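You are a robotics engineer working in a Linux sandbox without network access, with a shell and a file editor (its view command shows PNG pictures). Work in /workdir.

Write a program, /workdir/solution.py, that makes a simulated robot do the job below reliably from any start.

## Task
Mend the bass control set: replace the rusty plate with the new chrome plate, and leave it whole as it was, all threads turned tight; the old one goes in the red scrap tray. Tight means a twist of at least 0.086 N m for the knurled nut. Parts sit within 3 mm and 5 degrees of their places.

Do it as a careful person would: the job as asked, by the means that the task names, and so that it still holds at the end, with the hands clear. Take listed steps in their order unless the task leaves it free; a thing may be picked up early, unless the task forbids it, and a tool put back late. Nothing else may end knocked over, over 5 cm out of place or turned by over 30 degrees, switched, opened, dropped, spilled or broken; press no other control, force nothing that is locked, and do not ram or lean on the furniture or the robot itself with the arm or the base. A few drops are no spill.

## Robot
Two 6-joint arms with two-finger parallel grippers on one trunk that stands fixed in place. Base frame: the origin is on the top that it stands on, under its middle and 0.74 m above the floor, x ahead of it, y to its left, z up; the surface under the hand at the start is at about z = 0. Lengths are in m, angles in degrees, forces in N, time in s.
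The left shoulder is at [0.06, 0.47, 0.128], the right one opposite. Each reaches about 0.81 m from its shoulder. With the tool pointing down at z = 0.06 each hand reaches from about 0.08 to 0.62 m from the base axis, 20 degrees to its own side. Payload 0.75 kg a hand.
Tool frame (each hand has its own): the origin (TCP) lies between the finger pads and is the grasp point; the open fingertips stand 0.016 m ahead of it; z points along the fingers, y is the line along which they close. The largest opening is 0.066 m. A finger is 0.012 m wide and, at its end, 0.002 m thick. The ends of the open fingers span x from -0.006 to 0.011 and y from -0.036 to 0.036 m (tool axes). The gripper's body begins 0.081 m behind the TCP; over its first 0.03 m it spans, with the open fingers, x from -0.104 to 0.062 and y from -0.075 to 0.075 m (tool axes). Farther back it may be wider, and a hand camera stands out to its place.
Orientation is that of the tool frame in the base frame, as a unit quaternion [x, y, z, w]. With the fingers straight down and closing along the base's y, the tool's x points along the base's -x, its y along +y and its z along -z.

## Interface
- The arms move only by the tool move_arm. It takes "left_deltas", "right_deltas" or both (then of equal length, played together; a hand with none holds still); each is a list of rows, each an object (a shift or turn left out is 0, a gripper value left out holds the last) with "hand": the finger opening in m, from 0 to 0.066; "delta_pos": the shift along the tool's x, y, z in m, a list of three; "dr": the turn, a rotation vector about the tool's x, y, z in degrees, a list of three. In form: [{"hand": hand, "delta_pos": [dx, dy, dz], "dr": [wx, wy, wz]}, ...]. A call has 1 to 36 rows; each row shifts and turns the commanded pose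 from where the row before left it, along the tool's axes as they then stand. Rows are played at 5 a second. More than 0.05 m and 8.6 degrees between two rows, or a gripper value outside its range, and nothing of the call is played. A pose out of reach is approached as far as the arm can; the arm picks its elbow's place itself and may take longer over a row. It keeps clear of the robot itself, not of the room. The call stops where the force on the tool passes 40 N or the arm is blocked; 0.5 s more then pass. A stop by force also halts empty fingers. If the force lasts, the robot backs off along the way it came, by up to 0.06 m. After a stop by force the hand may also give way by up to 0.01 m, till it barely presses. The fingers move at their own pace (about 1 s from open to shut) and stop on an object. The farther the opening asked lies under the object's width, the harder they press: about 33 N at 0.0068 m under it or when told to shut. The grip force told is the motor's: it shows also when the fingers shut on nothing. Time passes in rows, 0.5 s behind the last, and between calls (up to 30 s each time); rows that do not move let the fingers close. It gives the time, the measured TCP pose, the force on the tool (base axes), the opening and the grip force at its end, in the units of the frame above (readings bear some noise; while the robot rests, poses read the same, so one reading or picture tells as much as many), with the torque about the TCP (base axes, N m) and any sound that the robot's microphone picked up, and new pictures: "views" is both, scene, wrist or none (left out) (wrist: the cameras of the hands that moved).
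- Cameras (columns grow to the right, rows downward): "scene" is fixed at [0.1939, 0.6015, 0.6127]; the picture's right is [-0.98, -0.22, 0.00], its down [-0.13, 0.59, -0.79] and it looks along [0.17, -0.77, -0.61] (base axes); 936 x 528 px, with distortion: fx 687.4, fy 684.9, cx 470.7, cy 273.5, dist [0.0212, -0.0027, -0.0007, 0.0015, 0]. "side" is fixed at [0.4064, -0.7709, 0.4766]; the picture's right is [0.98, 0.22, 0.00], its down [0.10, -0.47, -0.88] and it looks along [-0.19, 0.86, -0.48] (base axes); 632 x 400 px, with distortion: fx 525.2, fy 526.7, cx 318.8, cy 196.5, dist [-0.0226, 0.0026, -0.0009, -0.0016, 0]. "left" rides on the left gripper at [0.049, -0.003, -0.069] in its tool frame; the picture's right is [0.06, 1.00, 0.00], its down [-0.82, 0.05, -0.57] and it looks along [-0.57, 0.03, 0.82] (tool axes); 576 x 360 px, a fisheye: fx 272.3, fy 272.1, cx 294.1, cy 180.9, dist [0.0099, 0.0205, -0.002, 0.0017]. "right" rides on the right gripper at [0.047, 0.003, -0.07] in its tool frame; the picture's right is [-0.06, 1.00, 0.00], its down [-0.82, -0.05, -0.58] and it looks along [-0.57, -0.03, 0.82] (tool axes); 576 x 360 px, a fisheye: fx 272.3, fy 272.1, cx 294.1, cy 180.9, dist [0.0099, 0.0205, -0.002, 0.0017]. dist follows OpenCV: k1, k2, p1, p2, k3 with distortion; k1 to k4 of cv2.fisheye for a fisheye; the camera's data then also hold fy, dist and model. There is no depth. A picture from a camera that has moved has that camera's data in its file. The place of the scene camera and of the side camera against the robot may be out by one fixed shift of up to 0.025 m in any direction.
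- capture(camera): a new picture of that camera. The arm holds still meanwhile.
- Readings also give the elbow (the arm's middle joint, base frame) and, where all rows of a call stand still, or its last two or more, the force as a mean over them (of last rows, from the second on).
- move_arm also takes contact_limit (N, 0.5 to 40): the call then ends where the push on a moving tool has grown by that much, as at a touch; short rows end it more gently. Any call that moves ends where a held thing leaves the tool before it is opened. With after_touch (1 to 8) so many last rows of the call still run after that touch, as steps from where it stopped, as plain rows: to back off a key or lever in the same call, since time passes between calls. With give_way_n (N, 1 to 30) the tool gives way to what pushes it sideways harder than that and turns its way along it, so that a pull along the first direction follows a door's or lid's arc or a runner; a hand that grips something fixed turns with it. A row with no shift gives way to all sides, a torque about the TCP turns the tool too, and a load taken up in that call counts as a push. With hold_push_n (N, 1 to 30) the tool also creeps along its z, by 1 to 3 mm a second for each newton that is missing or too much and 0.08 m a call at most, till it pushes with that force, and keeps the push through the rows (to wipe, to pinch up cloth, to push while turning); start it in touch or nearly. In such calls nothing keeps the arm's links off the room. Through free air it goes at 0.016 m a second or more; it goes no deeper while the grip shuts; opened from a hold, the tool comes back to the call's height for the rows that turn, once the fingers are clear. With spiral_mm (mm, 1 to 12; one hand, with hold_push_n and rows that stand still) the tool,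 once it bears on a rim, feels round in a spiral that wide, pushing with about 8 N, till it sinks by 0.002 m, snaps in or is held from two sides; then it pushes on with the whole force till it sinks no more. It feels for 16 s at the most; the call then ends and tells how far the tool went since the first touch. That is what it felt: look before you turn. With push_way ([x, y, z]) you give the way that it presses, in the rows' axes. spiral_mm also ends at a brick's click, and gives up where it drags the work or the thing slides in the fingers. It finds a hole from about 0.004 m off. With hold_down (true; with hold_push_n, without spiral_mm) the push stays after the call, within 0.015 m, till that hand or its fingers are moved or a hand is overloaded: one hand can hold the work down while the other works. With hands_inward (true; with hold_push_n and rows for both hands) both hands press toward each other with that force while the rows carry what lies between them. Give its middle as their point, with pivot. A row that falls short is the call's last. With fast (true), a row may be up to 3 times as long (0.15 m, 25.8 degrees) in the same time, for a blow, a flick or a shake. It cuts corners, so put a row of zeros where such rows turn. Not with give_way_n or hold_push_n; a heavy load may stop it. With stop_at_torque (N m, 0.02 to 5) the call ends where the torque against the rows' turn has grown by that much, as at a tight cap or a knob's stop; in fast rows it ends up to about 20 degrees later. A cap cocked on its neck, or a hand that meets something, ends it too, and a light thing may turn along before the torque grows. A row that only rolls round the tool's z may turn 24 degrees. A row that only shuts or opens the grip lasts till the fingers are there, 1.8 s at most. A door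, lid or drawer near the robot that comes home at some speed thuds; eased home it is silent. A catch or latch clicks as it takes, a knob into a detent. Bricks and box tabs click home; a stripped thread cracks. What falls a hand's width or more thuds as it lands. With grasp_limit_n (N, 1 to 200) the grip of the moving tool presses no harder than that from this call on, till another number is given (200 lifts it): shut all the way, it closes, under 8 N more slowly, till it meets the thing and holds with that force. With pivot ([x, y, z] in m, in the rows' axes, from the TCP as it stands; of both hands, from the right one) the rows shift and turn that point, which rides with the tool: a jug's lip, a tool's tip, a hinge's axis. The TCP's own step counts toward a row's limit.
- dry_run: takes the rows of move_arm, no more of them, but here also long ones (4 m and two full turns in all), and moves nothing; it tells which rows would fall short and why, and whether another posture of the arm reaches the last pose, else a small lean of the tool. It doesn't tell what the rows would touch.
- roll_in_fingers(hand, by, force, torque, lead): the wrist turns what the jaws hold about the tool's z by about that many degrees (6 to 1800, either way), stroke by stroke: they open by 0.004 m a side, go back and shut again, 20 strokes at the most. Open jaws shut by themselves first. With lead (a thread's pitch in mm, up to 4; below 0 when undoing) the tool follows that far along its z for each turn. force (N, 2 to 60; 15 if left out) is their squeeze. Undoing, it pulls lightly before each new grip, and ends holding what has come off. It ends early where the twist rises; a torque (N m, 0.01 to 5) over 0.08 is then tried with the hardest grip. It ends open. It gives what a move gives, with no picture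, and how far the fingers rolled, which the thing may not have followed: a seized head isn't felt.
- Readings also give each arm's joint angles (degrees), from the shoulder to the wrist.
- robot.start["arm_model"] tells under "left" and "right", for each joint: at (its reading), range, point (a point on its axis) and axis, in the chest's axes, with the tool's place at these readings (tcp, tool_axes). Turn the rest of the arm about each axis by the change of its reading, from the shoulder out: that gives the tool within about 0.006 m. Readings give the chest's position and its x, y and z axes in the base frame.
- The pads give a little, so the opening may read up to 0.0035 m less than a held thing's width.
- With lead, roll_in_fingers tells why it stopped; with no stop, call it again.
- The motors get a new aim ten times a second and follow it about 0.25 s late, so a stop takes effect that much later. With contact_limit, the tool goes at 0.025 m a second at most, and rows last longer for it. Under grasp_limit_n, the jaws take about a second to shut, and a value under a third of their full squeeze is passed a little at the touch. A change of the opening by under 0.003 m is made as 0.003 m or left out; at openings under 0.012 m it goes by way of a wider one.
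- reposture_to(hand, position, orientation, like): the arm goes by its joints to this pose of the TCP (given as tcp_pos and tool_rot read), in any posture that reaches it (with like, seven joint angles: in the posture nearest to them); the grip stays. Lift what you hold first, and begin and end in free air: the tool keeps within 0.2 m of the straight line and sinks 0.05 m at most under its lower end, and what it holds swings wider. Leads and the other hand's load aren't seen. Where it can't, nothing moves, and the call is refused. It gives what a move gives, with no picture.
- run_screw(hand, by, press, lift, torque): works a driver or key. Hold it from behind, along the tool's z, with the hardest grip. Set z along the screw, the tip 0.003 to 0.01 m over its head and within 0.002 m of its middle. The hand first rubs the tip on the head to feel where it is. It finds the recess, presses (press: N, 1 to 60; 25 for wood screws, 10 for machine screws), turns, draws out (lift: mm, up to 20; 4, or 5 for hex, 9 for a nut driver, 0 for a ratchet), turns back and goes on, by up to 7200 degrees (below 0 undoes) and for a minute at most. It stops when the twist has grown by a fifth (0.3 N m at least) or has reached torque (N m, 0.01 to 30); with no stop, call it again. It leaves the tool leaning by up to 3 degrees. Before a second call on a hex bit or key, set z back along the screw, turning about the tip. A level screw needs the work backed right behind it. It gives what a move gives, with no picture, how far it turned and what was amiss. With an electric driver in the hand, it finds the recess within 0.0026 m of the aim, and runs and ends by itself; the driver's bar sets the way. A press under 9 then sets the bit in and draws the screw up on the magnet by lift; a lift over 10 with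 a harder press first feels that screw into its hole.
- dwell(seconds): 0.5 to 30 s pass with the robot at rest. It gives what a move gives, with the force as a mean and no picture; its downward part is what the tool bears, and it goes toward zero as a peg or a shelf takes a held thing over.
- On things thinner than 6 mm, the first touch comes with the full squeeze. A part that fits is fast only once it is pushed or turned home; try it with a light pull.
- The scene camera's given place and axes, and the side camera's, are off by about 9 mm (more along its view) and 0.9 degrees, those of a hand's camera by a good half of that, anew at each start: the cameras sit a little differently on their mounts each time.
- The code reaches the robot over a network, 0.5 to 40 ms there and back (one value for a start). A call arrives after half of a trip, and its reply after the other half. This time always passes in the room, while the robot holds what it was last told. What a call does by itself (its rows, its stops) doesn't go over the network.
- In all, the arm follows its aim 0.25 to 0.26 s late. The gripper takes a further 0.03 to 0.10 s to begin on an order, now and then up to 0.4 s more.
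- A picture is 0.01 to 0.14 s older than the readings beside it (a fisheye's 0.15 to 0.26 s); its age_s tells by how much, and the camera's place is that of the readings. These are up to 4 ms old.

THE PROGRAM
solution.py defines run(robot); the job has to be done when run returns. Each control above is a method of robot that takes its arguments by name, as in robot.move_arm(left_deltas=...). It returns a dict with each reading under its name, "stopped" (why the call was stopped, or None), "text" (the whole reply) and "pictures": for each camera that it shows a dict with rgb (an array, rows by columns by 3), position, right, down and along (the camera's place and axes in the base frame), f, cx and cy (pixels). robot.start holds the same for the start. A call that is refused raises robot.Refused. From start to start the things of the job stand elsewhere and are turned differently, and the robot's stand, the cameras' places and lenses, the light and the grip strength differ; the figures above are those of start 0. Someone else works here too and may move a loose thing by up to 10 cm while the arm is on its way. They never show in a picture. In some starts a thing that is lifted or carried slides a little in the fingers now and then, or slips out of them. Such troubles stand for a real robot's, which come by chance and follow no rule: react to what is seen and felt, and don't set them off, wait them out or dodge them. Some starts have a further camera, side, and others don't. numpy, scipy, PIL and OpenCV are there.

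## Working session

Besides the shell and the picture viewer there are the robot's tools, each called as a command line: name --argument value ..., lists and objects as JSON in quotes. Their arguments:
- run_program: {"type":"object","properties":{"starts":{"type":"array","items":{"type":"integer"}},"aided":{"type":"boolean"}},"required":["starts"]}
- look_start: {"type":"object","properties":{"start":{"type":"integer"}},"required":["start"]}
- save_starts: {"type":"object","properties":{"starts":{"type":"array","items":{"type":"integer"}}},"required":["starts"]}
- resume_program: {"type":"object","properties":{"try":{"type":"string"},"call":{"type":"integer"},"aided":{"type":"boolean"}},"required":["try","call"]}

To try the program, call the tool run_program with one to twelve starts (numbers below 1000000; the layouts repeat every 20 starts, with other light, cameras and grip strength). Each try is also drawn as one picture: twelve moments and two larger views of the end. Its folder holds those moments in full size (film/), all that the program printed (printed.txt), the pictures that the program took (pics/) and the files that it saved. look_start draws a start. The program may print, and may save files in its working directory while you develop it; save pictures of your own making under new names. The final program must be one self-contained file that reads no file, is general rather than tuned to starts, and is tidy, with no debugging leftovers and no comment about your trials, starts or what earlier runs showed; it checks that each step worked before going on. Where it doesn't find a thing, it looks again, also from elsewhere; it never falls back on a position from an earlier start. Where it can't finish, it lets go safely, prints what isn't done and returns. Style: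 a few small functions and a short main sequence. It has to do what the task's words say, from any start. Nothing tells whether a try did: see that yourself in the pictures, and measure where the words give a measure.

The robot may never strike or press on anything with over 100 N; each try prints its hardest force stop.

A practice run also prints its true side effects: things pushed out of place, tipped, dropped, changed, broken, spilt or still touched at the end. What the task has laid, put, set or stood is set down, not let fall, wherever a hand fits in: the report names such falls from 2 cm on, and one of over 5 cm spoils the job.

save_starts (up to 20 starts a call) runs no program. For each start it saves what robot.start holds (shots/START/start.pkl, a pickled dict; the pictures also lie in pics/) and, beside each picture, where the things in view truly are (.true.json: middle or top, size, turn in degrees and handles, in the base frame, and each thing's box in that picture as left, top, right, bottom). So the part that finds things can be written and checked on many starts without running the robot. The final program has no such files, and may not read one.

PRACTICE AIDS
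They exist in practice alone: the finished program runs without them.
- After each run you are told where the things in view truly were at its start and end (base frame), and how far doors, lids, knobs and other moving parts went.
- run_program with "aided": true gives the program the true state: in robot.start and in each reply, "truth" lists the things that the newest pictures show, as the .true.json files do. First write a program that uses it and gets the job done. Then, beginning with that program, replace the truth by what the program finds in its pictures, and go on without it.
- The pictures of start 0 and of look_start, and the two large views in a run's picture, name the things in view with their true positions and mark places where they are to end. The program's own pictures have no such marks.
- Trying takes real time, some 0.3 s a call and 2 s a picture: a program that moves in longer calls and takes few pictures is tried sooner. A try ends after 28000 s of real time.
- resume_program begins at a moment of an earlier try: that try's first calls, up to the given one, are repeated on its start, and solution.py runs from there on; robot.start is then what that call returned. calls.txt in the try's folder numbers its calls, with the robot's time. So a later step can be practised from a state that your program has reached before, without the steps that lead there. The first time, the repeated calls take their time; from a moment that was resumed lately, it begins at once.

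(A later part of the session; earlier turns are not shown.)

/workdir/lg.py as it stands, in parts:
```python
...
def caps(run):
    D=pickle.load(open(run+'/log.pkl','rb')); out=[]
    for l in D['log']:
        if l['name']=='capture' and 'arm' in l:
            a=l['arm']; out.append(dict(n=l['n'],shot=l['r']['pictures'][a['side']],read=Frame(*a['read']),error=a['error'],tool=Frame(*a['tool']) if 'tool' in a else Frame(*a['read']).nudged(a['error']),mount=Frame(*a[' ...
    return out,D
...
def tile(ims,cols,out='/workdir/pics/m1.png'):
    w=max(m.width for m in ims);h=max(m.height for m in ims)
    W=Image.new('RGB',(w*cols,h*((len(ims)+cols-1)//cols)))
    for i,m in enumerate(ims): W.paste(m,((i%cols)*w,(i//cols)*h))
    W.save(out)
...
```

run_program --starts '[54,55,56,57,58,59,60,61,62,63,64,65]'

```text
start 54: the program ran to its end; ended at 2167 s after 2262 calls; force stops 0; side effects: none; picture: runs/047_start54/film.png
truly, at the start (base frame, m): chrome plate middle [0.129, 0.092, 0.019], turned -15.0 degrees; knurled nut middle [0.266, 0.062, 0.039], turned -90.0 degrees; dome knob middle [0.266, 0.062, 0.053], turned -90.0 degrees; knurled nut middle [0.266, 0.01, 0.039], turned -90.0 degrees; dome knob middle [0.266, 0.01, 0.053], turned -90.0 degrees; knurled nut middle [0.266, -0.042, 0.039], turned -90.0 degrees; dome knob middle [0.266, -0.042, 0.053], turned -90.0 degrees; rusty plate middle [0.266, 0.01, 0.035], turned -90.0 degrees; red scrap tray top [0.295, -0.193, 0.004], turned -94.0 degrees; leaflet middle [0.48, 0.091, 0.133], turned -86.0 degrees; scrap tray middle [0.295, -0.193, 0.014], turned -94.0 degrees; plate rest middle [0.129, 0.092, 0.009], turned -105.0 degrees; keeper bar middle [0.306, -0.43, 0.018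], turned -90.0 degrees; keeper bar middle [0.251, -0.43, 0.018], turned -90.0 degrees; ribbed board middle [0.251, -0.43, 0.007], turned -90.0 degrees; ferrite bar middle [0.196, -0.43, 0.018], turned -90.0 degrees
truly, at the end (base frame, m): chrome plate middle [0.266, 0.01, 0.035], turned -91.0 degrees; knurled nut middle [0.266, 0.062, 0.039], turned 148.0 degrees; dome knob middle [0.266, 0.062, 0.053], turned -90.0 degrees; knurled nut middle [0.266, 0.01, 0.039], turned 154.0 degrees; dome knob middle [0.266, 0.01, 0.053], turned -90.0 degrees; knurled nut middle [0.266, -0.042, 0.039], turned -93.0 degrees; dome knob middle [0.266, -0.042, 0.053], turned -90.0 degrees; rusty plate middle [0.298, -0.194, 0.005], turned 177.0 degrees; red scrap tray top [0.295, -0.193, 0.004], turned -94.0 degrees; keeper bar middle [0.251, -0.43, 0.018], turned -90.0 degrees; ferrite bar middle [0.196, -0.43, 0.018], turned -90.0 degrees; keeper bar middle [0.306, -0.43, 0.018], turned -90.0 degrees; ribbed board middle [0.251, -0.43, 0.007], turned -90.0 degrees; scrap tray middle [0.295, -0.193, 0.014], turned -94.0 degrees; pickup base middle [0.191, -0.61, 0.023], turned -90.0 degrees; pickup shell middle [0.311, -0.61, 0.011], turned -90.0 degrees
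The chrome plate is fitted, its nuts are tight, the knobs are on and the rusty plate is in the tray.
calls 2262 real 1569

start 55: the program ran to its end; ended at 2112 s after 2228 calls; force stops 0; side effects: none; picture: runs/047_start55/film.png
truly, at the start (base frame, m): chrome plate middle [0.31, 0.283, 0.019], turned -35.0 degrees; knurled nut middle [0.366, 0.112, 0.039], turned -90.0 degrees; dome knob middle [0.366, 0.112, 0.053], turned -90.0 degrees; knurled nut middle [0.366, 0.06, 0.039], turned -90.0 degrees; dome knob middle [0.366, 0.06, 0.053], turned -90.0 degrees; knurled nut middle [0.366, 0.008, 0.039], turned -90.0 degrees; dome knob middle [0.366, 0.008, 0.053], turned -90.0 degrees; rusty plate middle [0.366, 0.06, 0.035], turned -90.0 degrees; red scrap tray top [0.34, -0.166, 0.004], turned -90.0 degrees; scrap tray middle [0.34, -0.166, 0.014], turned -90.0 degrees; plate rest middle [0.31, 0.283, 0.009], turned -125.0 degrees; leaflet middle [0.602, 0.089, 0.133], turned -89.0 degrees; ferrite bar middle [0.296, -0.38, 0.018], turned -90.0 degrees; keeper bar middle [0.351, -0.38, 0.018], turned -90.0 degrees; ribbed board middle [0.351, -0.38, 0.007], turned -90.0 degrees; keeper bar middle [0.406, -0.38, 0.018], turned -90.0 degrees
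truly, at the end (base frame, m): chrome plate middle [0.366, 0.061, 0.035], turned -91.0 degrees; knurled nut middle [0.366, 0.112, 0.039], turned 170.0 degrees; dome knob middle [0.366, 0.112, 0.053], turned -90.0 degrees; knurled nut middle [0.366, 0.06, 0.039], turned 156.0 degrees; dome knob middle [0.366, 0.06, 0.053], turned -92.0 degrees; knurled nut middle [0.366, 0.008, 0.039], turned 152.0 degrees; dome knob middle [0.366, 0.008, 0.053], turned -91.0 degrees; rusty plate middle [0.338, -0.165, 0.005], turned -180.0 degrees; red scrap tray top [0.341, -0.17, 0.004], turned -90.0 degrees; ferrite bar middle [0.296, -0.38, 0.018], turned -90.0 degrees; keeper bar middle [0.351, -0.38, 0.018], turned -90.0 degrees; ribbed board middle [0.351, -0.38, 0.007], turned -90.0 degrees; plate rest middle [0.309, 0.282, 0.009], turned -125.0 degrees; keeper bar middle [0.406, -0.38, 0.018], turned -90.0 degrees; pickup base middle [0.291, -0.56, 0.023], turned -90.0 degrees; pickup shell middle [0.411, -0.56, 0.011], turned -90.0 degrees
1727 tighten_nut Trouble('the nut is not between the fingers')
The chrome plate is fitted, its nuts are tight, the knobs are on and the rusty plate is in the tray.
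calls 2228 real 1538

start 56: the program ran to its end; ended at 2016 s after 2130 calls; force stops 0; side effects: none; picture: runs/047_start56/film.png
truly, at the start (base frame, m): chrome plate middle [0.289, 0.198, 0.019], turned 20.0 degrees; knurled nut middle [0.316, 0.012, 0.039], turned -90.0 degrees; dome knob middle [0.316, 0.012, 0.053], turned -90.0 degrees; knurled nut middle [0.316, -0.04, 0.039], turned -90.0 degrees; dome knob middle [0.316, -0.04, 0.053], turned -90.0 degrees; knurled nut middle [0.316, -0.092, 0.039], turned -90.0 degrees; dome knob middle [0.316, -0.092, 0.053], turned -90.0 degrees; rusty plate middle [0.316, -0.04, 0.035], turned -90.0 degrees; red scrap tray top [0.338, -0.219, 0.004], turned -105.0 degrees; scrap tray middle [0.338, -0.219, 0.014], turned -105.0 degrees; plate rest middle [0.289, 0.198, 0.009], turned -70.0 degrees; leaflet middle [0.589, 0.067, 0.133], turned -91.0 degrees; keeper bar middle [0.301, -0.48, 0.018], turned -90.0 degrees; keeper bar middle [0.356, -0.48, 0.018], turned -90.0 degrees; ferrite bar middle [0.246, -0.48, 0.018], turned -90.0 degrees; ribbed board middle [0.301, -0.48, 0.007], turned -90.0 degrees
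truly, at the end (base frame, m): chrome plate middle [0.316, -0.04, 0.035], turned -90.0 degrees; knurled nut middle [0.316, 0.012, 0.039], turned 160.0 degrees; dome knob middle [0.316, 0.012, 0.053], turned -90.0 degrees; knurled nut middle [0.316, -0.04, 0.039], turned 135.0 degrees; dome knob middle [0.316, -0.04, 0.053], turned -89.0 degrees; knurled nut middle [0.316, -0.092, 0.039], turned 140.0 degrees; dome knob middle [0.316, -0.092, 0.053], turned -89.0 degrees; rusty plate middle [0.341, -0.221, 0.005], turned 164.0 degrees; red scrap tray top [0.339, -0.219, 0.004], turned -105.0 degrees; ferrite bar middle [0.246, -0.48, 0.018], turned -90.0 degrees; keeper bar middle [0.301, -0.48, 0.018], turned -90.0 degrees; ribbed board middle [0.301, -0.48, 0.007], turned -90.0 degrees; keeper bar middle [0.356, -0.48, 0.018], turned -90.0 degrees; scrap tray middle [0.339, -0.219, 0.014], turned -105.0 degrees; plate rest middle [0.289, 0.198, 0.009], turned -70.0 degrees; pickup base middle [0.241, -0.66, 0.023], turned -90.0 degrees
The chrome plate is fitted, its nuts are tight, the knobs are on and the rusty plate is in the tray.
calls 2130 real 1513

start 57: the program ran to its end; ended at 2019 s after 2144 calls; force stops 0; side effects: none; picture: runs/047_start57/film.png
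truly, at the start (base frame, m): chrome plate middle [0.331, 0.16, 0.019], turned 0.0 degrees; knurled nut middle [0.316, 0.062, 0.039], turned -90.0 degrees; dome knob middle [0.316, 0.062, 0.053], turned -90.0 degrees; knurled nut middle [0.316, 0.01, 0.039], turned -90.0 degrees; dome knob middle [0.316, 0.01, 0.053], turned -90.0 degrees; knurled nut middle [0.316, -0.042, 0.039], turned -90.0 degrees; dome knob middle [0.316, -0.042, 0.053], turned -90.0 degrees; rusty plate middle [0.316, 0.01, 0.035], turned -90.0 degrees; red scrap tray top [0.227, -0.177, 0.004], turned -105.0 degrees; plate rest middle [0.331, 0.16, 0.009], turned -90.0 degrees; scrap tray middle [0.227, -0.177, 0.014], turned -105.0 degrees; leaflet middle [0.581, -0.086, 0.133], turned -95.0 degrees; keeper bar middle [0.356, -0.43, 0.018], turned -90.0 degrees; keeper bar middle [0.301, -0.43, 0.018], turned -90.0 degrees; ribbed board middle [0.301, -0.43, 0.007], turned -90.0 degrees; ferrite bar middle [0.246, -0.43, 0.018], turned -90.0 degrees
truly, at the end (base frame, m): chrome plate middle [0.316, 0.011, 0.035], turned -90.0 degrees; knurled nut middle [0.316, 0.062, 0.039], turned -108.0 degrees; dome knob middle [0.316, 0.062, 0.053], turned -91.0 degrees; knurled nut middle [0.316, 0.01, 0.039], turned 149.0 degrees; dome knob middle [0.316, 0.01, 0.053], turned -90.0 degrees; knurled nut middle [0.316, -0.042, 0.039], turned 144.0 degrees; dome knob middle [0.316, -0.042, 0.053], turned -91.0 degrees; rusty plate middle [0.228, -0.173, 0.005], turned 164.0 degrees; red scrap tray top [0.227, -0.176, 0.004], turned -105.0 degrees; ferrite bar middle [0.246, -0.43, 0.018], turned -90.0 degrees; keeper bar middle [0.301, -0.43, 0.018], turned -90.0 degrees; ribbed board middle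 [0.301, -0.43, 0.007], turned -90.0 degrees; keeper bar middle [0.356, -0.43, 0.018], turned -90.0 degrees; scrap tray middle [0.227, -0.176, 0.014], turned -105.0 degrees; pickup base middle [0.241, -0.61, 0.023], turned -90.0 degrees; plate rest middle [0.331, 0.159, 0.009], turned -90.0 degrees
The chrome plate is fitted, its nuts are tight, the knobs are on and the rusty plate is in the tray.
calls 2144 real 1524

start 58: the program ran to its end; ended at 2020 s after 2175 calls; force stops 0; side effects: none; picture: runs/047_start58/film.png
truly, at the start (base frame, m): chrome plate middle [0.378, 0.251, 0.019], turned 19.0 degrees; knurled nut middle [0.366, 0.112, 0.039], turned -90.0 degrees; dome knob middle [0.366, 0.112, 0.053], turned -90.0 degrees; knurled nut middle [0.366, 0.06, 0.039], turned -90.0 degrees; dome knob middle [0.366, 0.06, 0.053], turned -90.0 degrees; knurled nut middle [0.366, 0.008, 0.039], turned -90.0 degrees; dome knob middle [0.366, 0.008, 0.053], turned -90.0 degrees; rusty plate middle [0.366, 0.06, 0.035], turned -90.0 degrees; red scrap tray top [0.299, -0.156, 0.004], turned -62.0 degrees; scrap tray middle [0.299, -0.156, 0.014], turned -62.0 degrees; plate rest middle [0.378, 0.251, 0.009], turned -71.0 degrees; leaflet middle [0.601, 0.04, 0.133], turned -88.0 degrees; keeper bar middle [0.351, -0.38, 0.018], turned -90.0 degrees; ferrite bar middle [0.296, -0.38, 0.018], turned -90.0 degrees; keeper bar middle [0.406, -0.38, 0.018], turned -90.0 degrees; ribbed board middle [0.351, -0.38, 0.007], turned -90.0 degrees
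truly, at the end (base frame, m): chrome plate middle [0.366, 0.061, 0.035], turned -90.0 degrees; knurled nut middle [0.366, 0.112, 0.039], turned 119.0 degrees; dome knob middle [0.366, 0.112, 0.053], turned -89.0 degrees; knurled nut middle [0.366, 0.06, 0.039], turned 130.0 degrees; dome knob middle [0.366, 0.06, 0.053], turned -90.0 degrees; knurled nut middle [0.366, 0.008, 0.039], turned 156.0 degrees; dome knob middle [0.366, 0.008, 0.053], turned -91.0 degrees; rusty plate middle [0.297, -0.156, 0.005], turned -151.0 degrees; red scrap tray top [0.299, -0.158, 0.004], turned -62.0 degrees; ferrite bar middle [0.296, -0.38, 0.018], turned -90.0 degrees; keeper bar middle [0.351, -0.38, 0.018], turned -90.0 degrees; ribbed board middle [0.351, -0.38, 0.007], turned -90.0 degrees; keeper bar middle [0.406, -0.38, 0.018], turned -90.0 degrees; pickup base middle [0.291, -0.56, 0.023], turned -90.0 degrees; plate rest middle [0.378, 0.251, 0.009], turned -71.0 degrees; scrap tray middle [0.299, -0.158, 0.014], turned -62.0 degrees
The chrome plate is fitted, its nuts are tight, the knobs are on and the rusty plate is in the tray.
calls 2175 real 1535

start 59: the program ran to its end; ended at 2091 s after 2191 calls; force stops 0; side effects: none; picture: runs/047_start59/film.png
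truly, at the start (base frame, m): chrome plate middle [0.144, 0.18, 0.019], turned 5.0 degrees; knurled nut middle [0.266, 0.062, 0.039], turned -90.0 degrees; dome knob middle [0.266, 0.062, 0.053], turned -90.0 degrees; knurled nut middle [0.266, 0.01, 0.039], turned -90.0 degrees; dome knob middle [0.266, 0.01, 0.053], turned -90.0 degrees; knurled nut middle [0.266, -0.042, 0.039], turned -90.0 degrees; dome knob middle [0.266, -0.042, 0.053], turned -90.0 degrees; rusty plate middle [0.266, 0.01, 0.035], turned -90.0 degrees; red scrap tray top [0.217, -0.156, 0.004], turned -120.0 degrees; scrap tray middle [0.217, -0.156, 0.014], turned -120.0 degrees; leaflet middle [0.48, 0.039, 0.133], turned -84.0 degrees; plate rest middle [0.144, 0.18, 0.009], turned -85.0 degrees; keeper bar middle [0.306, -0.43, 0.018], turned -90.0 degrees; keeper bar middle [0.251, -0.43, 0.018], turned -90.0 degrees; ribbed board middle [0.251, -0.43, 0.007], turned -90.0 degrees; ferrite bar middle [0.196, -0.43, 0.018], turned -90.0 degrees
truly, at the end (base frame, m): chrome plate middle [0.266, 0.011, 0.035], turned -90.0 degrees; knurled nut middle [0.266, 0.062, 0.039], turned 148.0 degrees; dome knob middle [0.266, 0.062, 0.053], turned -90.0 degrees; knurled nut middle [0.266, 0.01, 0.039], turned 154.0 degrees; dome knob middle [0.266, 0.01, 0.053], turned -90.0 degrees; knurled nut middle [0.266, -0.042, 0.039], turned 149.0 degrees; dome knob middle [0.266, -0.042, 0.053], turned -69.0 degrees; rusty plate middle [0.22, -0.157, 0.005], turned -31.0 degrees; red scrap tray top [0.216, -0.157, 0.004], turned -120.0 degrees; keeper bar middle [0.251, -0.43, 0.018], turned -90.0 degrees; keeper bar middle [0.306, -0.43, 0.018], turned -90.0 degrees; ferrite bar middle [0.196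, -0.43, 0.018], turned -90.0 degrees; ribbed board middle [0.251, -0.43, 0.007], turned -90.0 degrees; scrap tray middle [0.216, -0.157, 0.014], turned -120.0 degrees; plate rest middle [0.144, 0.181, 0.009], turned -85.0 degrees; pickup shell middle [0.311, -0.61, 0.011], turned -90.0 degrees
The chrome plate is fitted, its nuts are tight, the knobs are on and the rusty plate is in the tray.
calls 2191 real 1555

start 60: the program ran to its end; ended at 2061 s after 2161 calls; force stops 0; side effects: none; picture: runs/047_start60/film.png
truly, at the start (base frame, m): chrome plate middle [0.268, 0.137, 0.019], turned -23.0 degrees; knurled nut middle [0.366, 0.012, 0.039], turned -90.0 degrees; dome knob middle [0.366, 0.012, 0.053], turned -90.0 degrees; knurled nut middle [0.366, -0.04, 0.039], turned -90.0 degrees; dome knob middle [0.366, -0.04, 0.053], turned -90.0 degrees; knurled nut middle [0.366, -0.092, 0.039], turned -90.0 degrees; dome knob middle [0.366, -0.092, 0.053], turned -90.0 degrees; rusty plate middle [0.366, -0.04, 0.035], turned -90.0 degrees; red scrap tray top [0.318, -0.256, 0.004], turned -88.0 degrees; scrap tray middle [0.318, -0.256, 0.014], turned -88.0 degrees; plate rest middle [0.268, 0.137, 0.009], turned -113.0 degrees; leaflet middle [0.608, 0.037, 0.133], turned -94.0 degrees; ferrite bar middle [0.296, -0.48, 0.018], turned -90.0 degrees; keeper bar middle [0.351, -0.48, 0.018], turned -90.0 degrees; ribbed board middle [0.351, -0.48, 0.007], turned -90.0 degrees; keeper bar middle [0.406, -0.48, 0.018], turned -90.0 degrees
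truly, at the end (base frame, m): chrome plate middle [0.366, -0.04, 0.035], turned -90.0 degrees; knurled nut middle [0.366, 0.012, 0.039], turned 156.0 degrees; dome knob middle [0.366, 0.012, 0.053], turned -90.0 degrees; knurled nut middle [0.366, -0.04, 0.039], turned 140.0 degrees; dome knob middle [0.366, -0.04, 0.053], turned -83.0 degrees; knurled nut middle [0.366, -0.092, 0.039], turned 137.0 degrees; dome knob middle [0.366, -0.092, 0.053], turned -90.0 degrees; rusty plate middle [0.317, -0.251, 0.005], turned -179.0 degrees; red scrap tray top [0.32, -0.255, 0.004], turned -88.0 degrees; ferrite bar middle [0.296, -0.48, 0.018], turned -90.0 degrees; keeper bar middle [0.351, -0.48, 0.018], turned -90.0 degrees; scrap tray middle [0.32, -0.255, 0.014], turned -88.0 degrees; ribbed board middle [0.351, -0.48, 0.007], turned -90.0 degrees; keeper bar middle [0.406, -0.48, 0.018], turned -90.0 degrees; plate rest middle [0.268, 0.137, 0.009], turned -112.0 degrees; pickup base middle [0.291, -0.66, 0.023], turned -90.0 degrees
The chrome plate is fitted, its nuts are tight, the knobs are on and the rusty plate is in the tray.
calls 2161 real 1555

start 61: the program ran to its end; ended at 2058 s after 2108 calls; force stops 0; side effects: none; picture: runs/047_start61/film.png
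truly, at the start (base frame, m): chrome plate middle [0.405, 0.202, 0.019], turned 32.0 degrees; knurled nut middle [0.316, 0.062, 0.039], turned -90.0 degrees; dome knob middle [0.316, 0.062, 0.053], turned -90.0 degrees; knurled nut middle [0.316, 0.01, 0.039], turned -90.0 degrees; dome knob middle [0.316, 0.01, 0.053], turned -90.0 degrees; knurled nut middle [0.316, -0.042, 0.039], turned -90.0 degrees; dome knob middle [0.316, -0.042, 0.053], turned -90.0 degrees; rusty plate middle [0.316, 0.01, 0.035], turned -90.0 degrees; red scrap tray top [0.223, -0.042, 0.004], turned 5.0 degrees; leaflet middle [0.492, -0.111, 0.133], turned -82.0 degrees; plate rest middle [0.405, 0.202, 0.009], turned -58.0 degrees; scrap tray middle [0.223, -0.042, 0.014], turned 5.0 degrees; keeper bar middle [0.356, -0.43, 0.018], turned -90.0 degrees; keeper bar middle [0.301, -0.43, 0.018], turned -90.0 degrees; ribbed board middle [0.301, -0.43, 0.007], turned -90.0 degrees; ferrite bar middle [0.246, -0.43, 0.018], turned -90.0 degrees
truly, at the end (base frame, m): chrome plate middle [0.316, 0.01, 0.035], turned -90.0 degrees; knurled nut middle [0.316, 0.062, 0.039], turned 92.0 degrees; dome knob middle [0.316, 0.062, 0.053], turned -89.0 degrees; knurled nut middle [0.316, 0.01, 0.039], turned 151.0 degrees; dome knob middle [0.316, 0.01, 0.053], turned -89.0 degrees; knurled nut middle [0.316, -0.042, 0.039], turned 144.0 degrees; dome knob middle [0.316, -0.042, 0.053], turned -90.0 degrees; rusty plate middle [0.225, -0.042, 0.005], turned -84.0 degrees; red scrap tray top [0.222, -0.044, 0.004], turned 5.0 degrees; ferrite bar middle [0.246, -0.43, 0.018], turned -90.0 degrees; keeper bar middle [0.301, -0.43, 0.018], turned -90.0 degrees; ribbed board middle [0.301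, -0.43, 0.007], turned -90.0 degrees; keeper bar middle [0.356, -0.43, 0.018], turned -90.0 degrees; pickup base middle [0.241, -0.61, 0.023], turned -90.0 degrees; plate rest middle [0.405, 0.202, 0.009], turned -58.0 degrees; pickup shell middle [0.361, -0.61, 0.011], turned -90.0 degrees
The chrome plate is fitted, its nuts are tight, the knobs are on and the rusty plate is in the tray.
calls 2108 real 1553

start 62: the program ran to its end; ended at 2099 s after 2175 calls; force stops 0; side effects: none; picture: runs/047_start62/film.png
truly, at the start (base frame, m): chrome plate middle [0.242, 0.136, 0.019], turned -10.0 degrees; knurled nut middle [0.366, 0.112, 0.039], turned -90.0 degrees; dome knob middle [0.366, 0.112, 0.053], turned -90.0 degrees; knurled nut middle [0.366, 0.06, 0.039], turned -90.0 degrees; dome knob middle [0.366, 0.06, 0.053], turned -90.0 degrees; knurled nut middle [0.366, 0.008, 0.039], turned -90.0 degrees; dome knob middle [0.366, 0.008, 0.053], turned -90.0 degrees; rusty plate middle [0.366, 0.06, 0.035], turned -90.0 degrees; red scrap tray top [0.34, -0.152, 0.004], turned -96.0 degrees; scrap tray middle [0.34, -0.152, 0.014], turned -96.0 degrees; plate rest middle [0.242, 0.136, 0.009], turned -100.0 degrees; leaflet middle [0.588, 0.034, 0.133], turned -89.0 degrees; keeper bar middle [0.351, -0.38, 0.018], turned -90.0 degrees; ferrite bar middle [0.296, -0.38, 0.018], turned -90.0 degrees; keeper bar middle [0.406, -0.38, 0.018], turned -90.0 degrees; ribbed board middle [0.351, -0.38, 0.007], turned -90.0 degrees
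truly, at the end (base frame, m): chrome plate middle [0.366, 0.061, 0.035], turned -90.0 degrees; knurled nut middle [0.366, 0.112, 0.039], turned 126.0 degrees; dome knob middle [0.366, 0.112, 0.053], turned -90.0 degrees; knurled nut middle [0.366, 0.06, 0.039], turned 77.0 degrees; dome knob middle [0.366, 0.06, 0.053], turned -92.0 degrees; knurled nut middle [0.366, 0.008, 0.039], turned 103.0 degrees; dome knob middle [0.366, 0.008, 0.053], turned -91.0 degrees; rusty plate middle [0.34, -0.158, 0.005], turned 172.0 degrees; red scrap tray top [0.341, -0.152, 0.004], turned -96.0 degrees; ferrite bar middle [0.296, -0.38, 0.018], turned -90.0 degrees; keeper bar middle [0.351, -0.38, 0.018], turned -90.0 degrees; ribbed board middle [0.351, -0.38, 0.007], turned -90.0 degrees; keeper bar middle [0.406, -0.38, 0.018], turned -90.0 degrees; pickup base middle [0.291, -0.56, 0.023], turned -90.0 degrees; pickup shell middle [0.411, -0.56, 0.011], turned -90.0 degrees; plate rest middle [0.242, 0.136, 0.009], turned -100.0 degrees
The chrome plate is fitted, its nuts are tight, the knobs are on and the rusty plate is in the tray.
calls 2175 real 1544

start 63: the program ran to its end; ended at 2219 s after 2268 calls; force stops 0; side effects: none; picture: runs/047_start63/film.png
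truly, at the start (base frame, m): chrome plate middle [0.34, 0.235, 0.019], turned -22.0 degrees; knurled nut middle [0.316, 0.062, 0.039], turned -90.0 degrees; dome knob middle [0.316, 0.062, 0.053], turned -90.0 degrees; knurled nut middle [0.316, 0.01, 0.039], turned -90.0 degrees; dome knob middle [0.316, 0.01, 0.053], turned -90.0 degrees; knurled nut middle [0.316, -0.042, 0.039], turned -90.0 degrees; dome knob middle [0.316, -0.042, 0.053], turned -90.0 degrees; rusty plate middle [0.316, 0.01, 0.035], turned -90.0 degrees; red scrap tray top [0.362, -0.218, 0.004], turned -111.0 degrees; plate rest middle [0.34, 0.235, 0.009], turned -112.0 degrees; leaflet middle [0.562, 0.09, 0.133], turned -93.0 degrees; scrap tray middle [0.362, -0.218, 0.014], turned -111.0 degrees; keeper bar middle [0.301, -0.43, 0.018], turned -90.0 degrees; ferrite bar middle [0.246, -0.43, 0.018], turned -90.0 degrees; keeper bar middle [0.356, -0.43, 0.018], turned -90.0 degrees; ribbed board middle [0.301, -0.43, 0.007], turned -90.0 degrees
truly, at the end (base frame, m): chrome plate middle [0.316, 0.011, 0.035], turned -90.0 degrees; knurled nut middle [0.316, 0.062, 0.039], turned -59.0 degrees; dome knob middle [0.316, 0.062, 0.053], turned -112.0 degrees; knurled nut middle [0.316, 0.01, 0.039], turned 158.0 degrees; dome knob middle [0.316, 0.01, 0.053], turned -92.0 degrees; knurled nut middle [0.316, -0.042, 0.039], turned 113.0 degrees; dome knob middle [0.316, -0.042, 0.053], turned -90.0 degrees; rusty plate middle [0.363, -0.221, 0.005], turned 158.0 degrees; red scrap tray top [0.361, -0.22, 0.004], turned -111.0 degrees; ferrite bar middle [0.246, -0.43, 0.018], turned -90.0 degrees; keeper bar middle [0.301, -0.43, 0.018], turned -90.0 degrees; ribbed board middle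 [0.301, -0.43, 0.007], turned -90.0 degrees; keeper bar middle [0.356, -0.43, 0.018], turned -90.0 degrees; plate rest middle [0.34, 0.235, 0.009], turned -112.0 degrees; scrap tray middle [0.361, -0.22, 0.014], turned -111.0 degrees; pickup base middle [0.241, -0.61, 0.023], turned -90.0 degrees
1064 pick_up Trouble('the fingers missed the nut')
The chrome plate is fitted, its nuts are tight, the knobs are on and the rusty plate is in the tray.
calls 2268 real 1612

start 64: the program ran to its end; ended at 2074 s after 2180 calls; force stops 0; side effects: none; picture: runs/047_start64/film.png
truly, at the start (base frame, m): chrome plate middle [0.296, 0.291, 0.019], turned -29.0 degrees; knurled nut middle [0.266, 0.112, 0.039], turned -90.0 degrees; dome knob middle [0.266, 0.112, 0.053], turned -90.0 degrees; knurled nut middle [0.266, 0.06, 0.039], turned -90.0 degrees; dome knob middle [0.266, 0.06, 0.053], turned -90.0 degrees; knurled nut middle [0.266, 0.008, 0.039], turned -90.0 degrees; dome knob middle [0.266, 0.008, 0.053], turned -90.0 degrees; rusty plate middle [0.266, 0.06, 0.035], turned -90.0 degrees; red scrap tray top [0.298, -0.105, 0.004], turned 82.0 degrees; plate rest middle [0.296, 0.291, 0.009], turned -119.0 degrees; scrap tray middle [0.298, -0.105, 0.014], turned 82.0 degrees; leaflet middle [0.549, 0.128, 0.133], turned -90.0 degrees; keeper bar middle [0.306, -0.38, 0.018], turned -90.0 degrees; keeper bar middle [0.251, -0.38, 0.018], turned -90.0 degrees; ribbed board middle [0.251, -0.38, 0.007], turned -90.0 degrees; ferrite bar middle [0.196, -0.38, 0.018], turned -90.0 degrees
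truly, at the end (base frame, m): chrome plate middle [0.266, 0.061, 0.035], turned -89.0 degrees; knurled nut middle [0.266, 0.112, 0.039], turned 156.0 degrees; dome knob middle [0.266, 0.112, 0.053], turned -89.0 degrees; knurled nut middle [0.266, 0.06, 0.039], turned 157.0 degrees; dome knob middle [0.266, 0.06, 0.053], turned -90.0 degrees; knurled nut middle [0.266, 0.008, 0.039], turned -47.0 degrees; dome knob middle [0.266, 0.008, 0.053], turned -91.0 degrees; rusty plate middle [0.296, -0.1, 0.005], turned 174.0 degrees; red scrap tray top [0.299, -0.106, 0.004], turned 82.0 degrees; keeper bar middle [0.251, -0.38, 0.018], turned -90.0 degrees; ferrite bar middle [0.196, -0.38, 0.018], turned -90.0 degrees; keeper bar middle [0.306, -0.38, 0.018], turned -90.0 degrees; ribbed board middle [0.251, -0.38, 0.007], turned -90.0 degrees; plate rest middle [0.296, 0.291, 0.009], turned -119.0 degrees; pickup base middle [0.191, -0.56, 0.023], turned -90.0 degrees; pickup shell middle [0.311, -0.56, 0.011], turned -90.0 degrees
The chrome plate is fitted, its nuts are tight, the knobs are on and the rusty plate is in the tray.
calls 2180 real 1567

start 65: the program ran to its end; ended at 1540 s after 1739 calls; force stops 0; side effects: none; picture: runs/047_start65/film.png
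truly, at the start (base frame, m): chrome plate middle [0.319, 0.135, 0.019], turned -33.0 degrees; knurled nut middle [0.266, 0.012, 0.039], turned -90.0 degrees; dome knob middle [0.266, 0.012, 0.053], turned -90.0 degrees; knurled nut middle [0.266, -0.04, 0.039], turned -90.0 degrees; dome knob middle [0.266, -0.04, 0.053], turned -90.0 degrees; knurled nut middle [0.266, -0.092, 0.039], turned -90.0 degrees; dome knob middle [0.266, -0.092, 0.053], turned -90.0 degrees; rusty plate middle [0.266, -0.04, 0.035], turned -90.0 degrees; red scrap tray top [0.227, -0.277, 0.004], turned -87.0 degrees; plate rest middle [0.319, 0.135, 0.009], turned -123.0 degrees; leaflet middle [0.529, -0.047, 0.133], turned -86.0 degrees; scrap tray middle [0.227, -0.277, 0.014], turned -87.0 degrees; keeper bar middle [0.306, -0.48, 0.018], turned -90.0 degrees; keeper bar middle [0.251, -0.48, 0.018], turned -90.0 degrees; ferrite bar middle [0.196, -0.48, 0.018], turned -90.0 degrees; ribbed board middle [0.251, -0.48, 0.007], turned -90.0 degrees
truly, at the end (base frame, m): chrome plate middle [0.266, -0.039, 0.035], turned -90.0 degrees; knurled nut middle [0.266, 0.012, 0.039], turned 155.0 degrees; dome knob middle [0.19, 0.061, 0.009], turned -89.0 degrees; knurled nut middle [0.118, 0.043, 0.003], turned -22.0 degrees; dome knob middle [0.189, -0.038, 0.009], turned -90.0 degrees; knurled nut middle [0.263, -0.171, 0.003], turned -23.0 degrees; dome knob middle [0.194, -0.09, 0.009], turned -90.0 degrees; rusty plate middle [0.229, -0.274, 0.005], turned -177.0 degrees; red scrap tray top [0.227, -0.276, 0.004], turned -87.0 degrees; keeper bar middle [0.251, -0.48, 0.018], turned -90.0 degrees; ferrite bar middle [0.196, -0.48, 0.018], turned -90.0 degrees; scrap tray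 middle [0.227, -0.276, 0.014], turned -87.0 degrees; keeper bar middle [0.306, -0.48, 0.018], turned -90.0 degrees; ribbed board middle [0.251, -0.48, 0.007], turned -90.0 degrees; plate rest middle [0.319, 0.135, 0.009], turned -123.0 degrees; pickup base middle [0.191, -0.66, 0.023], turned -90.0 degrees
1350 pick_up Trouble('the nut does not stand under the hand')
1442 pick_up Trouble('the nut is out of reach')
1517 pick_up Trouble('the nut is out of reach')
1590 pick_up Trouble('the nut is out of reach')
1664 pick_up Trouble('the nut is out of reach')
1737 pick_up Trouble('the nut is out of reach')
Stopped, as the nut is out of reach. Not done: fit and tighten nut 2; fit and tighten nut 1; push knob 1 on; push knob 2 on; push knob 3 on.
calls 1739 real 1357
```

```bash
cd /workdir && awk '$1>=1325 && $1<=1445' runs/047_start65/trace.txt | grep -v "fit_base\|correct" | cut -c1-200 | awk '!/\[dry\]/ || ++n<=6' | head -50; grep -c "\[dry\]" runs/047_start65/trace.txt; grep -n "search" runs/047_start*/trace.txt | cut -c1-80
```

```text
1327         find nut r30 [193.3   5.2   0. ] [ 0.  0. -0.] d [0.8 0. ] s 0.84
1330       >> hover
1334         find nut r30 [192.5   5.2   0. ] [0.  0.  0.1] d [-0.8  0. ] s 0.85
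1348       glide True miss [ 0.1  1.   0.7  0.3 -0.4  0.2] r tip [192.6   6.2  35.7] F [0. 2. 2.] w 34.0
1350       find nut r8 [186.1   0.4   0. ] [0.  0.  0.1] d [-6.4 -4.8] s -0.50
1350       fit_outline [186.1   0.4   0. ] [0.  0.  0.1] d [0. 0. 0. 0. 0. 0.] q 0.00
1350       !! pick_up Trouble('the nut does not stand under the hand')
1350 >> back_off
1367   glide True miss [-0.3  0.   1.4 -1.   0.3 -0. ] r tip [191.3   5.   56.4] F [ 0. -1. -4.] w 46.0
1368 >> fit_nut nut-44.1
1368   >> carry nut-44.1
1368     >> pick_up nut-44.1
1369       >> hover
1373         find nut r30 [222.9  10.    0. ] [ 0.  0. -0.] d [29.6  4.8] s -0.41
1373         >> search
1388           find nut r140 [120.5  38.8   0. ] [ 0.  0. -0.] d [-72.8  33.6] s 0.83
1389         [move_arm] right hand out of reach, approached as far as the arm can: row 2 (row 2: the arm would meet the robot's body; short by 0.017 m and 0.0 degrees)
1390         [move_arm] right hand out of reach, approached as far as the arm can: row 1 (row 1: the arm would meet the robot's body; short by 0.003 m and 0.0 degrees)
1392         find nut r30 [122.1  38.    0. ] [ 0.  0. -0.] d [ 1.6 -0.8] s 0.75
1395       [dry] right hand would fall short: row 1, 2 (row 1: the arm would meet the robot's body; short by 0.084 m and 0.0 degrees; no clear posture reaches the last pose from
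1396       [dry] right hand would fall short: row 1, 2 (row 1: the arm would meet the robot's body; short by 0.084 m and 31.0 degrees; no clear posture reaches the last pose fro
1397       [dry] right hand would fall short: row 1, 2 (row 1: the arm would meet the robot's body; short by 0.084 m and 29.0 degrees; no clear posture reaches the last pose fro
1398       [dry] right hand would fall short: row 1, 2, 3 (row 1: the arm would meet the robot's body; short by 0.042 m and 31.0 degrees; no clear posture reaches the last pose 
1399       [dry] right hand would fall short: row 1, 2 (row 1: the arm would meet the robot's body; short by 0.085 m and 59.0 degrees; no clear posture reaches the last pose fro
1400       [dry] right hand would fall short: row 1, 2 (row 1: the arm would meet the robot's body; short by 0.087 m and 16.0 degrees; no clear posture reaches the last pose fro
1414       >> hover
1415         [move_arm] left hand out of reach, approached as far as the arm can: row 10 (row 10: the arm would meet the robot's body; short by 0.006 m and 0.0 degrees)
1418         find nut r30 [122.9  37.2   0. ] [ 0.  0. -0.] d [ 0.8 -0.8] s 0.74
1442       !! pick_up Trouble('the nut is out of reach')
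1442 >> back_off
200
runs/047_start63/trace.txt:251:1087         >> search
runs/047_start65/trace.txt:345:1373         >> search
```

```bash
cd /workdir && for s in 59 60 63; do echo == $s; grep -n ">> carry knob\|find knob\|>> search\|>> push_knob\|>> pick_up knob" runs/047_start$s/trace.txt | cut -d: -f2- | cut -c1-120 | awk '$1>1700'; done
```

```text
== 59
1789 >> carry knob-45.6
1789   >> pick_up knob-45.6
1794       find knob r30 [187.7 -45.3   0. ] [0.  0.  0.3] d [-0.8  0. ] s 0.99
1802       find knob r30 [187.7 -45.3   0. ] [0. 0. 0.] d [0. 0.] s 0.99
1819     find knob r8 [187.7 -44.5   0. ] [0. 0. 0.] d [0.  0.8] s 0.87
1859   >> push_knob knob-45.6
1944 >> carry knob6.4
1944   >> pick_up knob6.4
1951       find knob r30 [193.1   3.8   0. ] [ 0.  0. -0.] d [0.8 0. ] s 0.99
1958       find knob r30 [193.1   3.8   0. ] [0. 0. 0.] d [0. 0.] s 0.98
1974     find knob r8 [193.1   3.    0. ] [0. 0. 0.] d [ 0.  -0.8] s 0.90
2012   >> push_knob knob6.4
2062 >> carry knob58.4
2062   >> pick_up knob58.4
2067       find knob r30 [190.5  58.4   0. ] [0.  0.  0.1] d [0.  0.8] s 0.98
2074       find knob r30 [190.5  57.6   0. ] [0. 0. 0.] d [ 0.  -0.8] s 0.98
2090     find knob r8 [191.3  58.4   0. ] [0. 0. 0.] d [0.8 0.8] s 0.90
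2129   >> push_knob knob58.4
== 60
1764 >> carry knob-98.6
1764   >> pick_up knob-98.6
1769       find knob r30 [300.2 -95.8   0. ] [ 0.  0. -1.] d [0.  0.8] s 0.98
1776       find knob r30 [300.2 -96.6   0. ] [ 0.  0. -1.] d [ 0.  -0.8] s 0.99
1792     find knob r8 [300.2 -95.8   0. ] [ 0.  0. -1.] d [0.  0.8] s 0.75
1832   >> push_knob knob-98.6
1881 >> carry knob-46.6
1881   >> pick_up knob-46.6
1886       find knob r30 [283.1 -21.9   0. ] [ 0.   0.  -1.1] d [-17.6  23.2] s 0.84
1890       find knob r30 [283.1 -22.7   0. ] [ 0.   0.  -1.1] d [ 0.  -0.8] s 0.90
1897       find knob r30 [282.3 -22.7   0. ] [ 0.  0. 29.] d [-0.8  0. ] s 0.85
1913     find knob r8 [281.5 -22.7   0. ] [ 0.  0. 29.] d [-0.8  0. ] s 0.67
1950   >> push_knob knob-46.6
2015 >> carry knob5.4
2015   >> pick_up knob5.4
2022       find knob r30 [297.3   4.3   0. ] [ 0.   0.  -1.2] d [-0.8  0. ] s 0.98
2029       find knob r30 [298.1   4.3   0. ] [ 0.  0. -1.] d [0.8 0. ] s 0.98
2046     find knob r8 [298.1   4.3   0. ] [ 0.  0. -1.] d [0. 0.] s 0.85
2086   >> push_knob knob5.4
== 63
1892 >> carry knob-39.8
1892   >> pick_up knob-39.8
1897       find knob r30 [246.6 -40.2   0. ] [0.  0.  0.8] d [0.8 0. ] s 0.96
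1905       find knob r30 [246.6 -40.2   0. ] [0.  0.  0.8] d [0. 0.] s 0.96
1921     find knob r8 [246.6 -40.2   0. ] [0.  0.  0.8] d [0. 0.] s 0.85
1961   >> push_knob knob-39.8
2009 >> carry knob12.2
2009   >> pick_up knob12.2
2016       find knob r30 [250.5   8.5   0. ] [0.  0.  0.7] d [0. 0.] s 0.99
2023       find knob r30 [250.5   8.5   0. ] [0.  0.  0.8] d [0. 0.] s 0.99
2040     find knob r8 [250.5   7.7   0. ] [0.  0.  0.8] d [ 0.  -0.8] s 0.84
2082   >> push_knob knob12.2
2136 >> carry knob64.2
2136   >> pick_up knob64.2
2141       find knob r30 [250.4  62.5   0. ] [0.  0.  0.8] d [0.8 0. ] s 0.97
2149       find knob r30 [250.4  62.5   0. ] [0.  0.  0.8] d [0. 0.] s 0.99
2165     find knob r8 [250.4  62.5   0. ] [0.  0.  0.8] d [0. 0.] s 0.86
2206   >> push_knob knob64.2
```

```bash
cd /workdir && awk '($1>=75 && $1<=165) || ($1>=1819 && $1<=1945)' runs/047_start59/trace.txt | grep -v "fit_base\|correct" | cut -c1-170 | head -80
```

```text
  88     glide True miss [-0.3 -0.2 -0.6  0.8 -0.6 -0.2] r tip [262.6 -45.6  45.4] F [-1. -1.  3.] w 33.8
  93     grasp True r tip [262.8 -44.4  44.6] F [-1.  0. -1.] w 18.8
  96     [move_arm] heard: pop
 102     glide True miss [-1.1 -2.2 -0.1 -1.1  0.5  0. ] r tip [261.6 -46.9  57.5] F [ 2.  2. -5.] w 18.8
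 104     glide True miss [-0.1 -0.2 -0.4 -0.1  0.1  0. ] r tip [261.5 -47.1  60.1] F [ 1.  0. -6.] w 18.8
 104   >> park knob-45.6
 131     glide True miss [ 0.4  0.2  0.2  0.2 -0.2 -0.3] r tip [187.2 -45.3   7.2] F [-0. -0.  4.] w 18.8
 137     glide False miss [ 0.1 -0.5  6.3  0.2 -0.2  0.3] r tip [186.9 -46.1   1.3] F [-0. -2.  9.] w 18.8
 137     touch -0.7
 154     glide True miss [-1.2 -2.   0.  -1.1  0.4  0. ] r tip [186.4 -45.7  21.7] F [ 0. -0. -7.] w 33.8
 155     >> hover
 159       find knob r30 [188.5 -45.3   0. ] [0.  0.  0.3] d [1.6 0.8] s 0.97
 159 >> carry knob6.4
 159   >> pull_knob knob6.4
 162     >> approach
1819     find knob r8 [187.7 -44.5   0. ] [0. 0. 0.] d [0.  0.8] s 0.87
1819     fit_outline [186.9 -44.1  -0. ] [-0. -0.  0.] d [-0.8  0.3 -0.  -0.  -0.  -0. ] q 0.94
1828     glide True miss [ 0.2  0.3 -0.5  0.6 -0.4 -0.2] r tip [187.2 -43.6   4.5] F [0. 2. 4.] w 33.6
1832     glide False miss [-0.4 -0.3  7.   0.2 -0.4  0. ] r tip [186.6 -44.4  -0. ] F [0. 0. 7.] w 33.8
1832     touch 0.0
1843     glide True miss [-0.4 -0.3  0.1  0.5 -0.3  0.1] r tip [186.6 -44.3   2.1] F [0. 1. 5.] w 33.6
1848     grasp True r tip [186.7 -44.5   1.6] F [-1. -1.  1.] w 18.8
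1857     glide True miss [-0.2 -2.2  1.3 -1.   0.3 -0.2] r tip [186.4 -47.   12.9] F [ 1.  3. -5.] w 18.8
1859     fit_outline [ 2.9 -0.  17.6] [-0. -0.  0.] d [ 0.1 -0.   0.  -0.  -0.   0. ] q 1.00
1859   >> push_knob knob-45.6
1860     >> approach
1875     glide True miss [ 1.4  0.1  0.4  0.2 -0.2 -0.1] r tip [264.2 -45.4  61. ] F [0. 2. 4.] w 17.7
1886     glide True miss [-1.2  0.1  0.  -0.2 -0.1  0.2] r tip [261.6 -45.5  60.6] F [0. 3. 3.] w 17.7
1898     glide True miss [ 1.  -0.   0.4 -0.1 -0.  -0.4] r tip [263.7 -45.6  61. ] F [1. 0. 3.] w 17.7
1910     glide True miss [ 1.6 -0.3  0.2 -0.2 -0.  -0.2] r tip [264.3 -45.9  60.8] F [1. 2. 4.] w 17.7
1915     glide True miss [-0.4  0.2  0.2  0.   0.1  0. ] r tip [262.3 -45.3  50.8] F [ 0. -0.  4.] w 17.7
1918     glide False miss [-0.3  0.5  8.7 -0.1  0.1  0.1] r tip [262.4 -45.1  47.3] F [ 2.  7. 10.] w 17.7
1918     touch 1.7
1928     [move_arm] heard: snap
1928     press dz 6.2 r tip [262.3 -45.4  46.2] F [-2. -1. 18.] w 17.7
1943     glide True miss [ 0.8  0.   1.3 -0.7  0.3 -0.1] r tip [264.7 -41.7  67.7] F [-0. -2. -6.] w 33.6
1944 >> carry knob6.4
1944   >> pick_up knob6.4
```

```bash
cd /workdir && awk '($1>=2165)' runs/047_start63/trace.txt | grep -v "fit_base\|correct" | cut -c1-170 | head -40;  awk '/>> carry knob64.2/ && $1<1000 {p=1} />> carry nut/ {if(p) exit} p' runs/047_start63/trace.txt | grep -v "fit_base\|correct" | cut -c1-170
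```

```text
2165     find knob r8 [250.4  62.5   0. ] [0.  0.  0.8] d [0. 0.] s 0.86
2165     fit_outline [249.8  62.4   0. ] [0.  0.  0.8] d [-0.6 -0.1  0.   0.   0.   0. ] q 0.97
2174     glide True miss [ 0.6  0.9  0.8  0.1 -0.1  0.2] l tip [250.4  63.4   5.8] F [1. 0. 4.] w 33.8
2179     glide False miss [-0.4 -1.   6.7  0.   0.  -0. ] l tip [249.3  61.5  -0.3] F [ 0. -2.  8.] w 33.6
2179     touch -0.3
2190     glide True miss [ 0.3 -0.1  0.7  0.  -0.1 -0.1] l tip [250.1  62.4   2.7] F [ 0. -2.  3.] w 33.8
2195     grasp True l tip [249.9  63.2   1.6] F [-0. -0.  0.] w 17.8
2204     glide True miss [-0.3  1.5  0.1  1.5  0.8  0.1] l tip [249.3  65.1  11.7] F [ 1.  0. -6.] w 17.8
2206     fit_outline [ 3.2 -0.2 17.6] [-0. -0. -0.] d [ 0.1 -0.2  0.  -0.  -0.  -0. ] q 0.96
2206   >> push_knob knob64.2
2207     >> approach
2222     glide True miss [ 0.6  1.2  0.1 -0.2  0.2  0.2] l tip [316.3  65.5  60.7] F [ 1. -3.  4.] w 17.8
2233     glide True miss [ 0.1 -0.4  0.2  0.1  0.2 -0. ] l tip [315.8  64.   60.8] F [ 3. -2.  3.] w 17.8
2238     glide True miss [-0.6 -0.2  0.4 -0.3  0.1 -0.1] l tip [315.2  64.1  51. ] F [ 2. -2.  4.] w 17.8
2241     glide False miss [-0.3 -0.9  8.5 -0.2 -0.  -0. ] l tip [315.5  63.4  47.1] F [ 1. -3.  7.] w 17.8
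2241     touch 1.5
2252     [move_arm] heard: snap
2252     press dz 5.7 l tip [315.3  63.9  45.7] F [-1.  0. 20.] w 17.8
2265     glide True miss [-0.2  0.6 -0.7  0.7  0.3  0. ] l tip [316.8  61.3  65.5] F [ 0.  1. -6.] w 33.6
 247 >> carry knob64.2
 247   >> pull_knob knob64.2
 248     >> approach
 264     glide True miss [-1.  -0.5 -0.4 -0.6 -0.4  0. ] l tip [314.8  63.5  45.5] F [ 2. -2.  4.] w 33.8
 269     grasp True l tip [315.3  64.4  44.3] F [ 4. -5.  2.] w 18.7
 272     [move_arm] heard: pop
 278     glide True miss [-1.8  2.8 -0.8  1.2  0.8 -0. ] l tip [313.3  67.5  56.6] F [-1.  1. -5.] w 18.7
 279     glide True miss [-0.3  0.2 -0.6  0.1  0.1 -0. ] l tip [313.   67.7  59. ] F [-0.  0. -6.] w 18.7
 279   >> park knob64.2
 306     glide True miss [ 0.5  0.2 -0.1 -0.5 -0.2  0. ] l tip [248.3  63.3   6.9] F [-0. -2.  3.] w 17.8
 311     glide False miss [ 0.2  1.   6.2 -0.4 -0.2  0. ] l tip [248.   64.1   1.2] F [-3.  7.  9.] w 17.8
 311     touch -0.8
 327     glide True miss [-0.9  1.4  0.8  1.2  0.4 -0.1] l tip [247.2  65.   22.4] F [ 1. -1. -6.] w 33.6
 328     >> hover
 332       find knob r30 [249.6  62.5   0. ] [0.  0.  0.8] d [ 1.6 -1.6] s 0.97
```

```bash
cd /workdir && python3 - <<'E'
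from lg import *
ims=[]
for run,ns in (('runs/047_start59',(1819,1859,159)),('runs/047_start63',(2165,2206,332))):
    C,D=caps(run)
    for c in C:
        if c['n'] in ns:
            im=Image.fromarray(c['shot']['rgb']).crop((200,70,400,270)).resize((500,500),Image.BICUBIC).point(lambda v:255*(v/255)**0.55); ims.append(im)
tile(ims,3)
E
```

```text
(no output)
```

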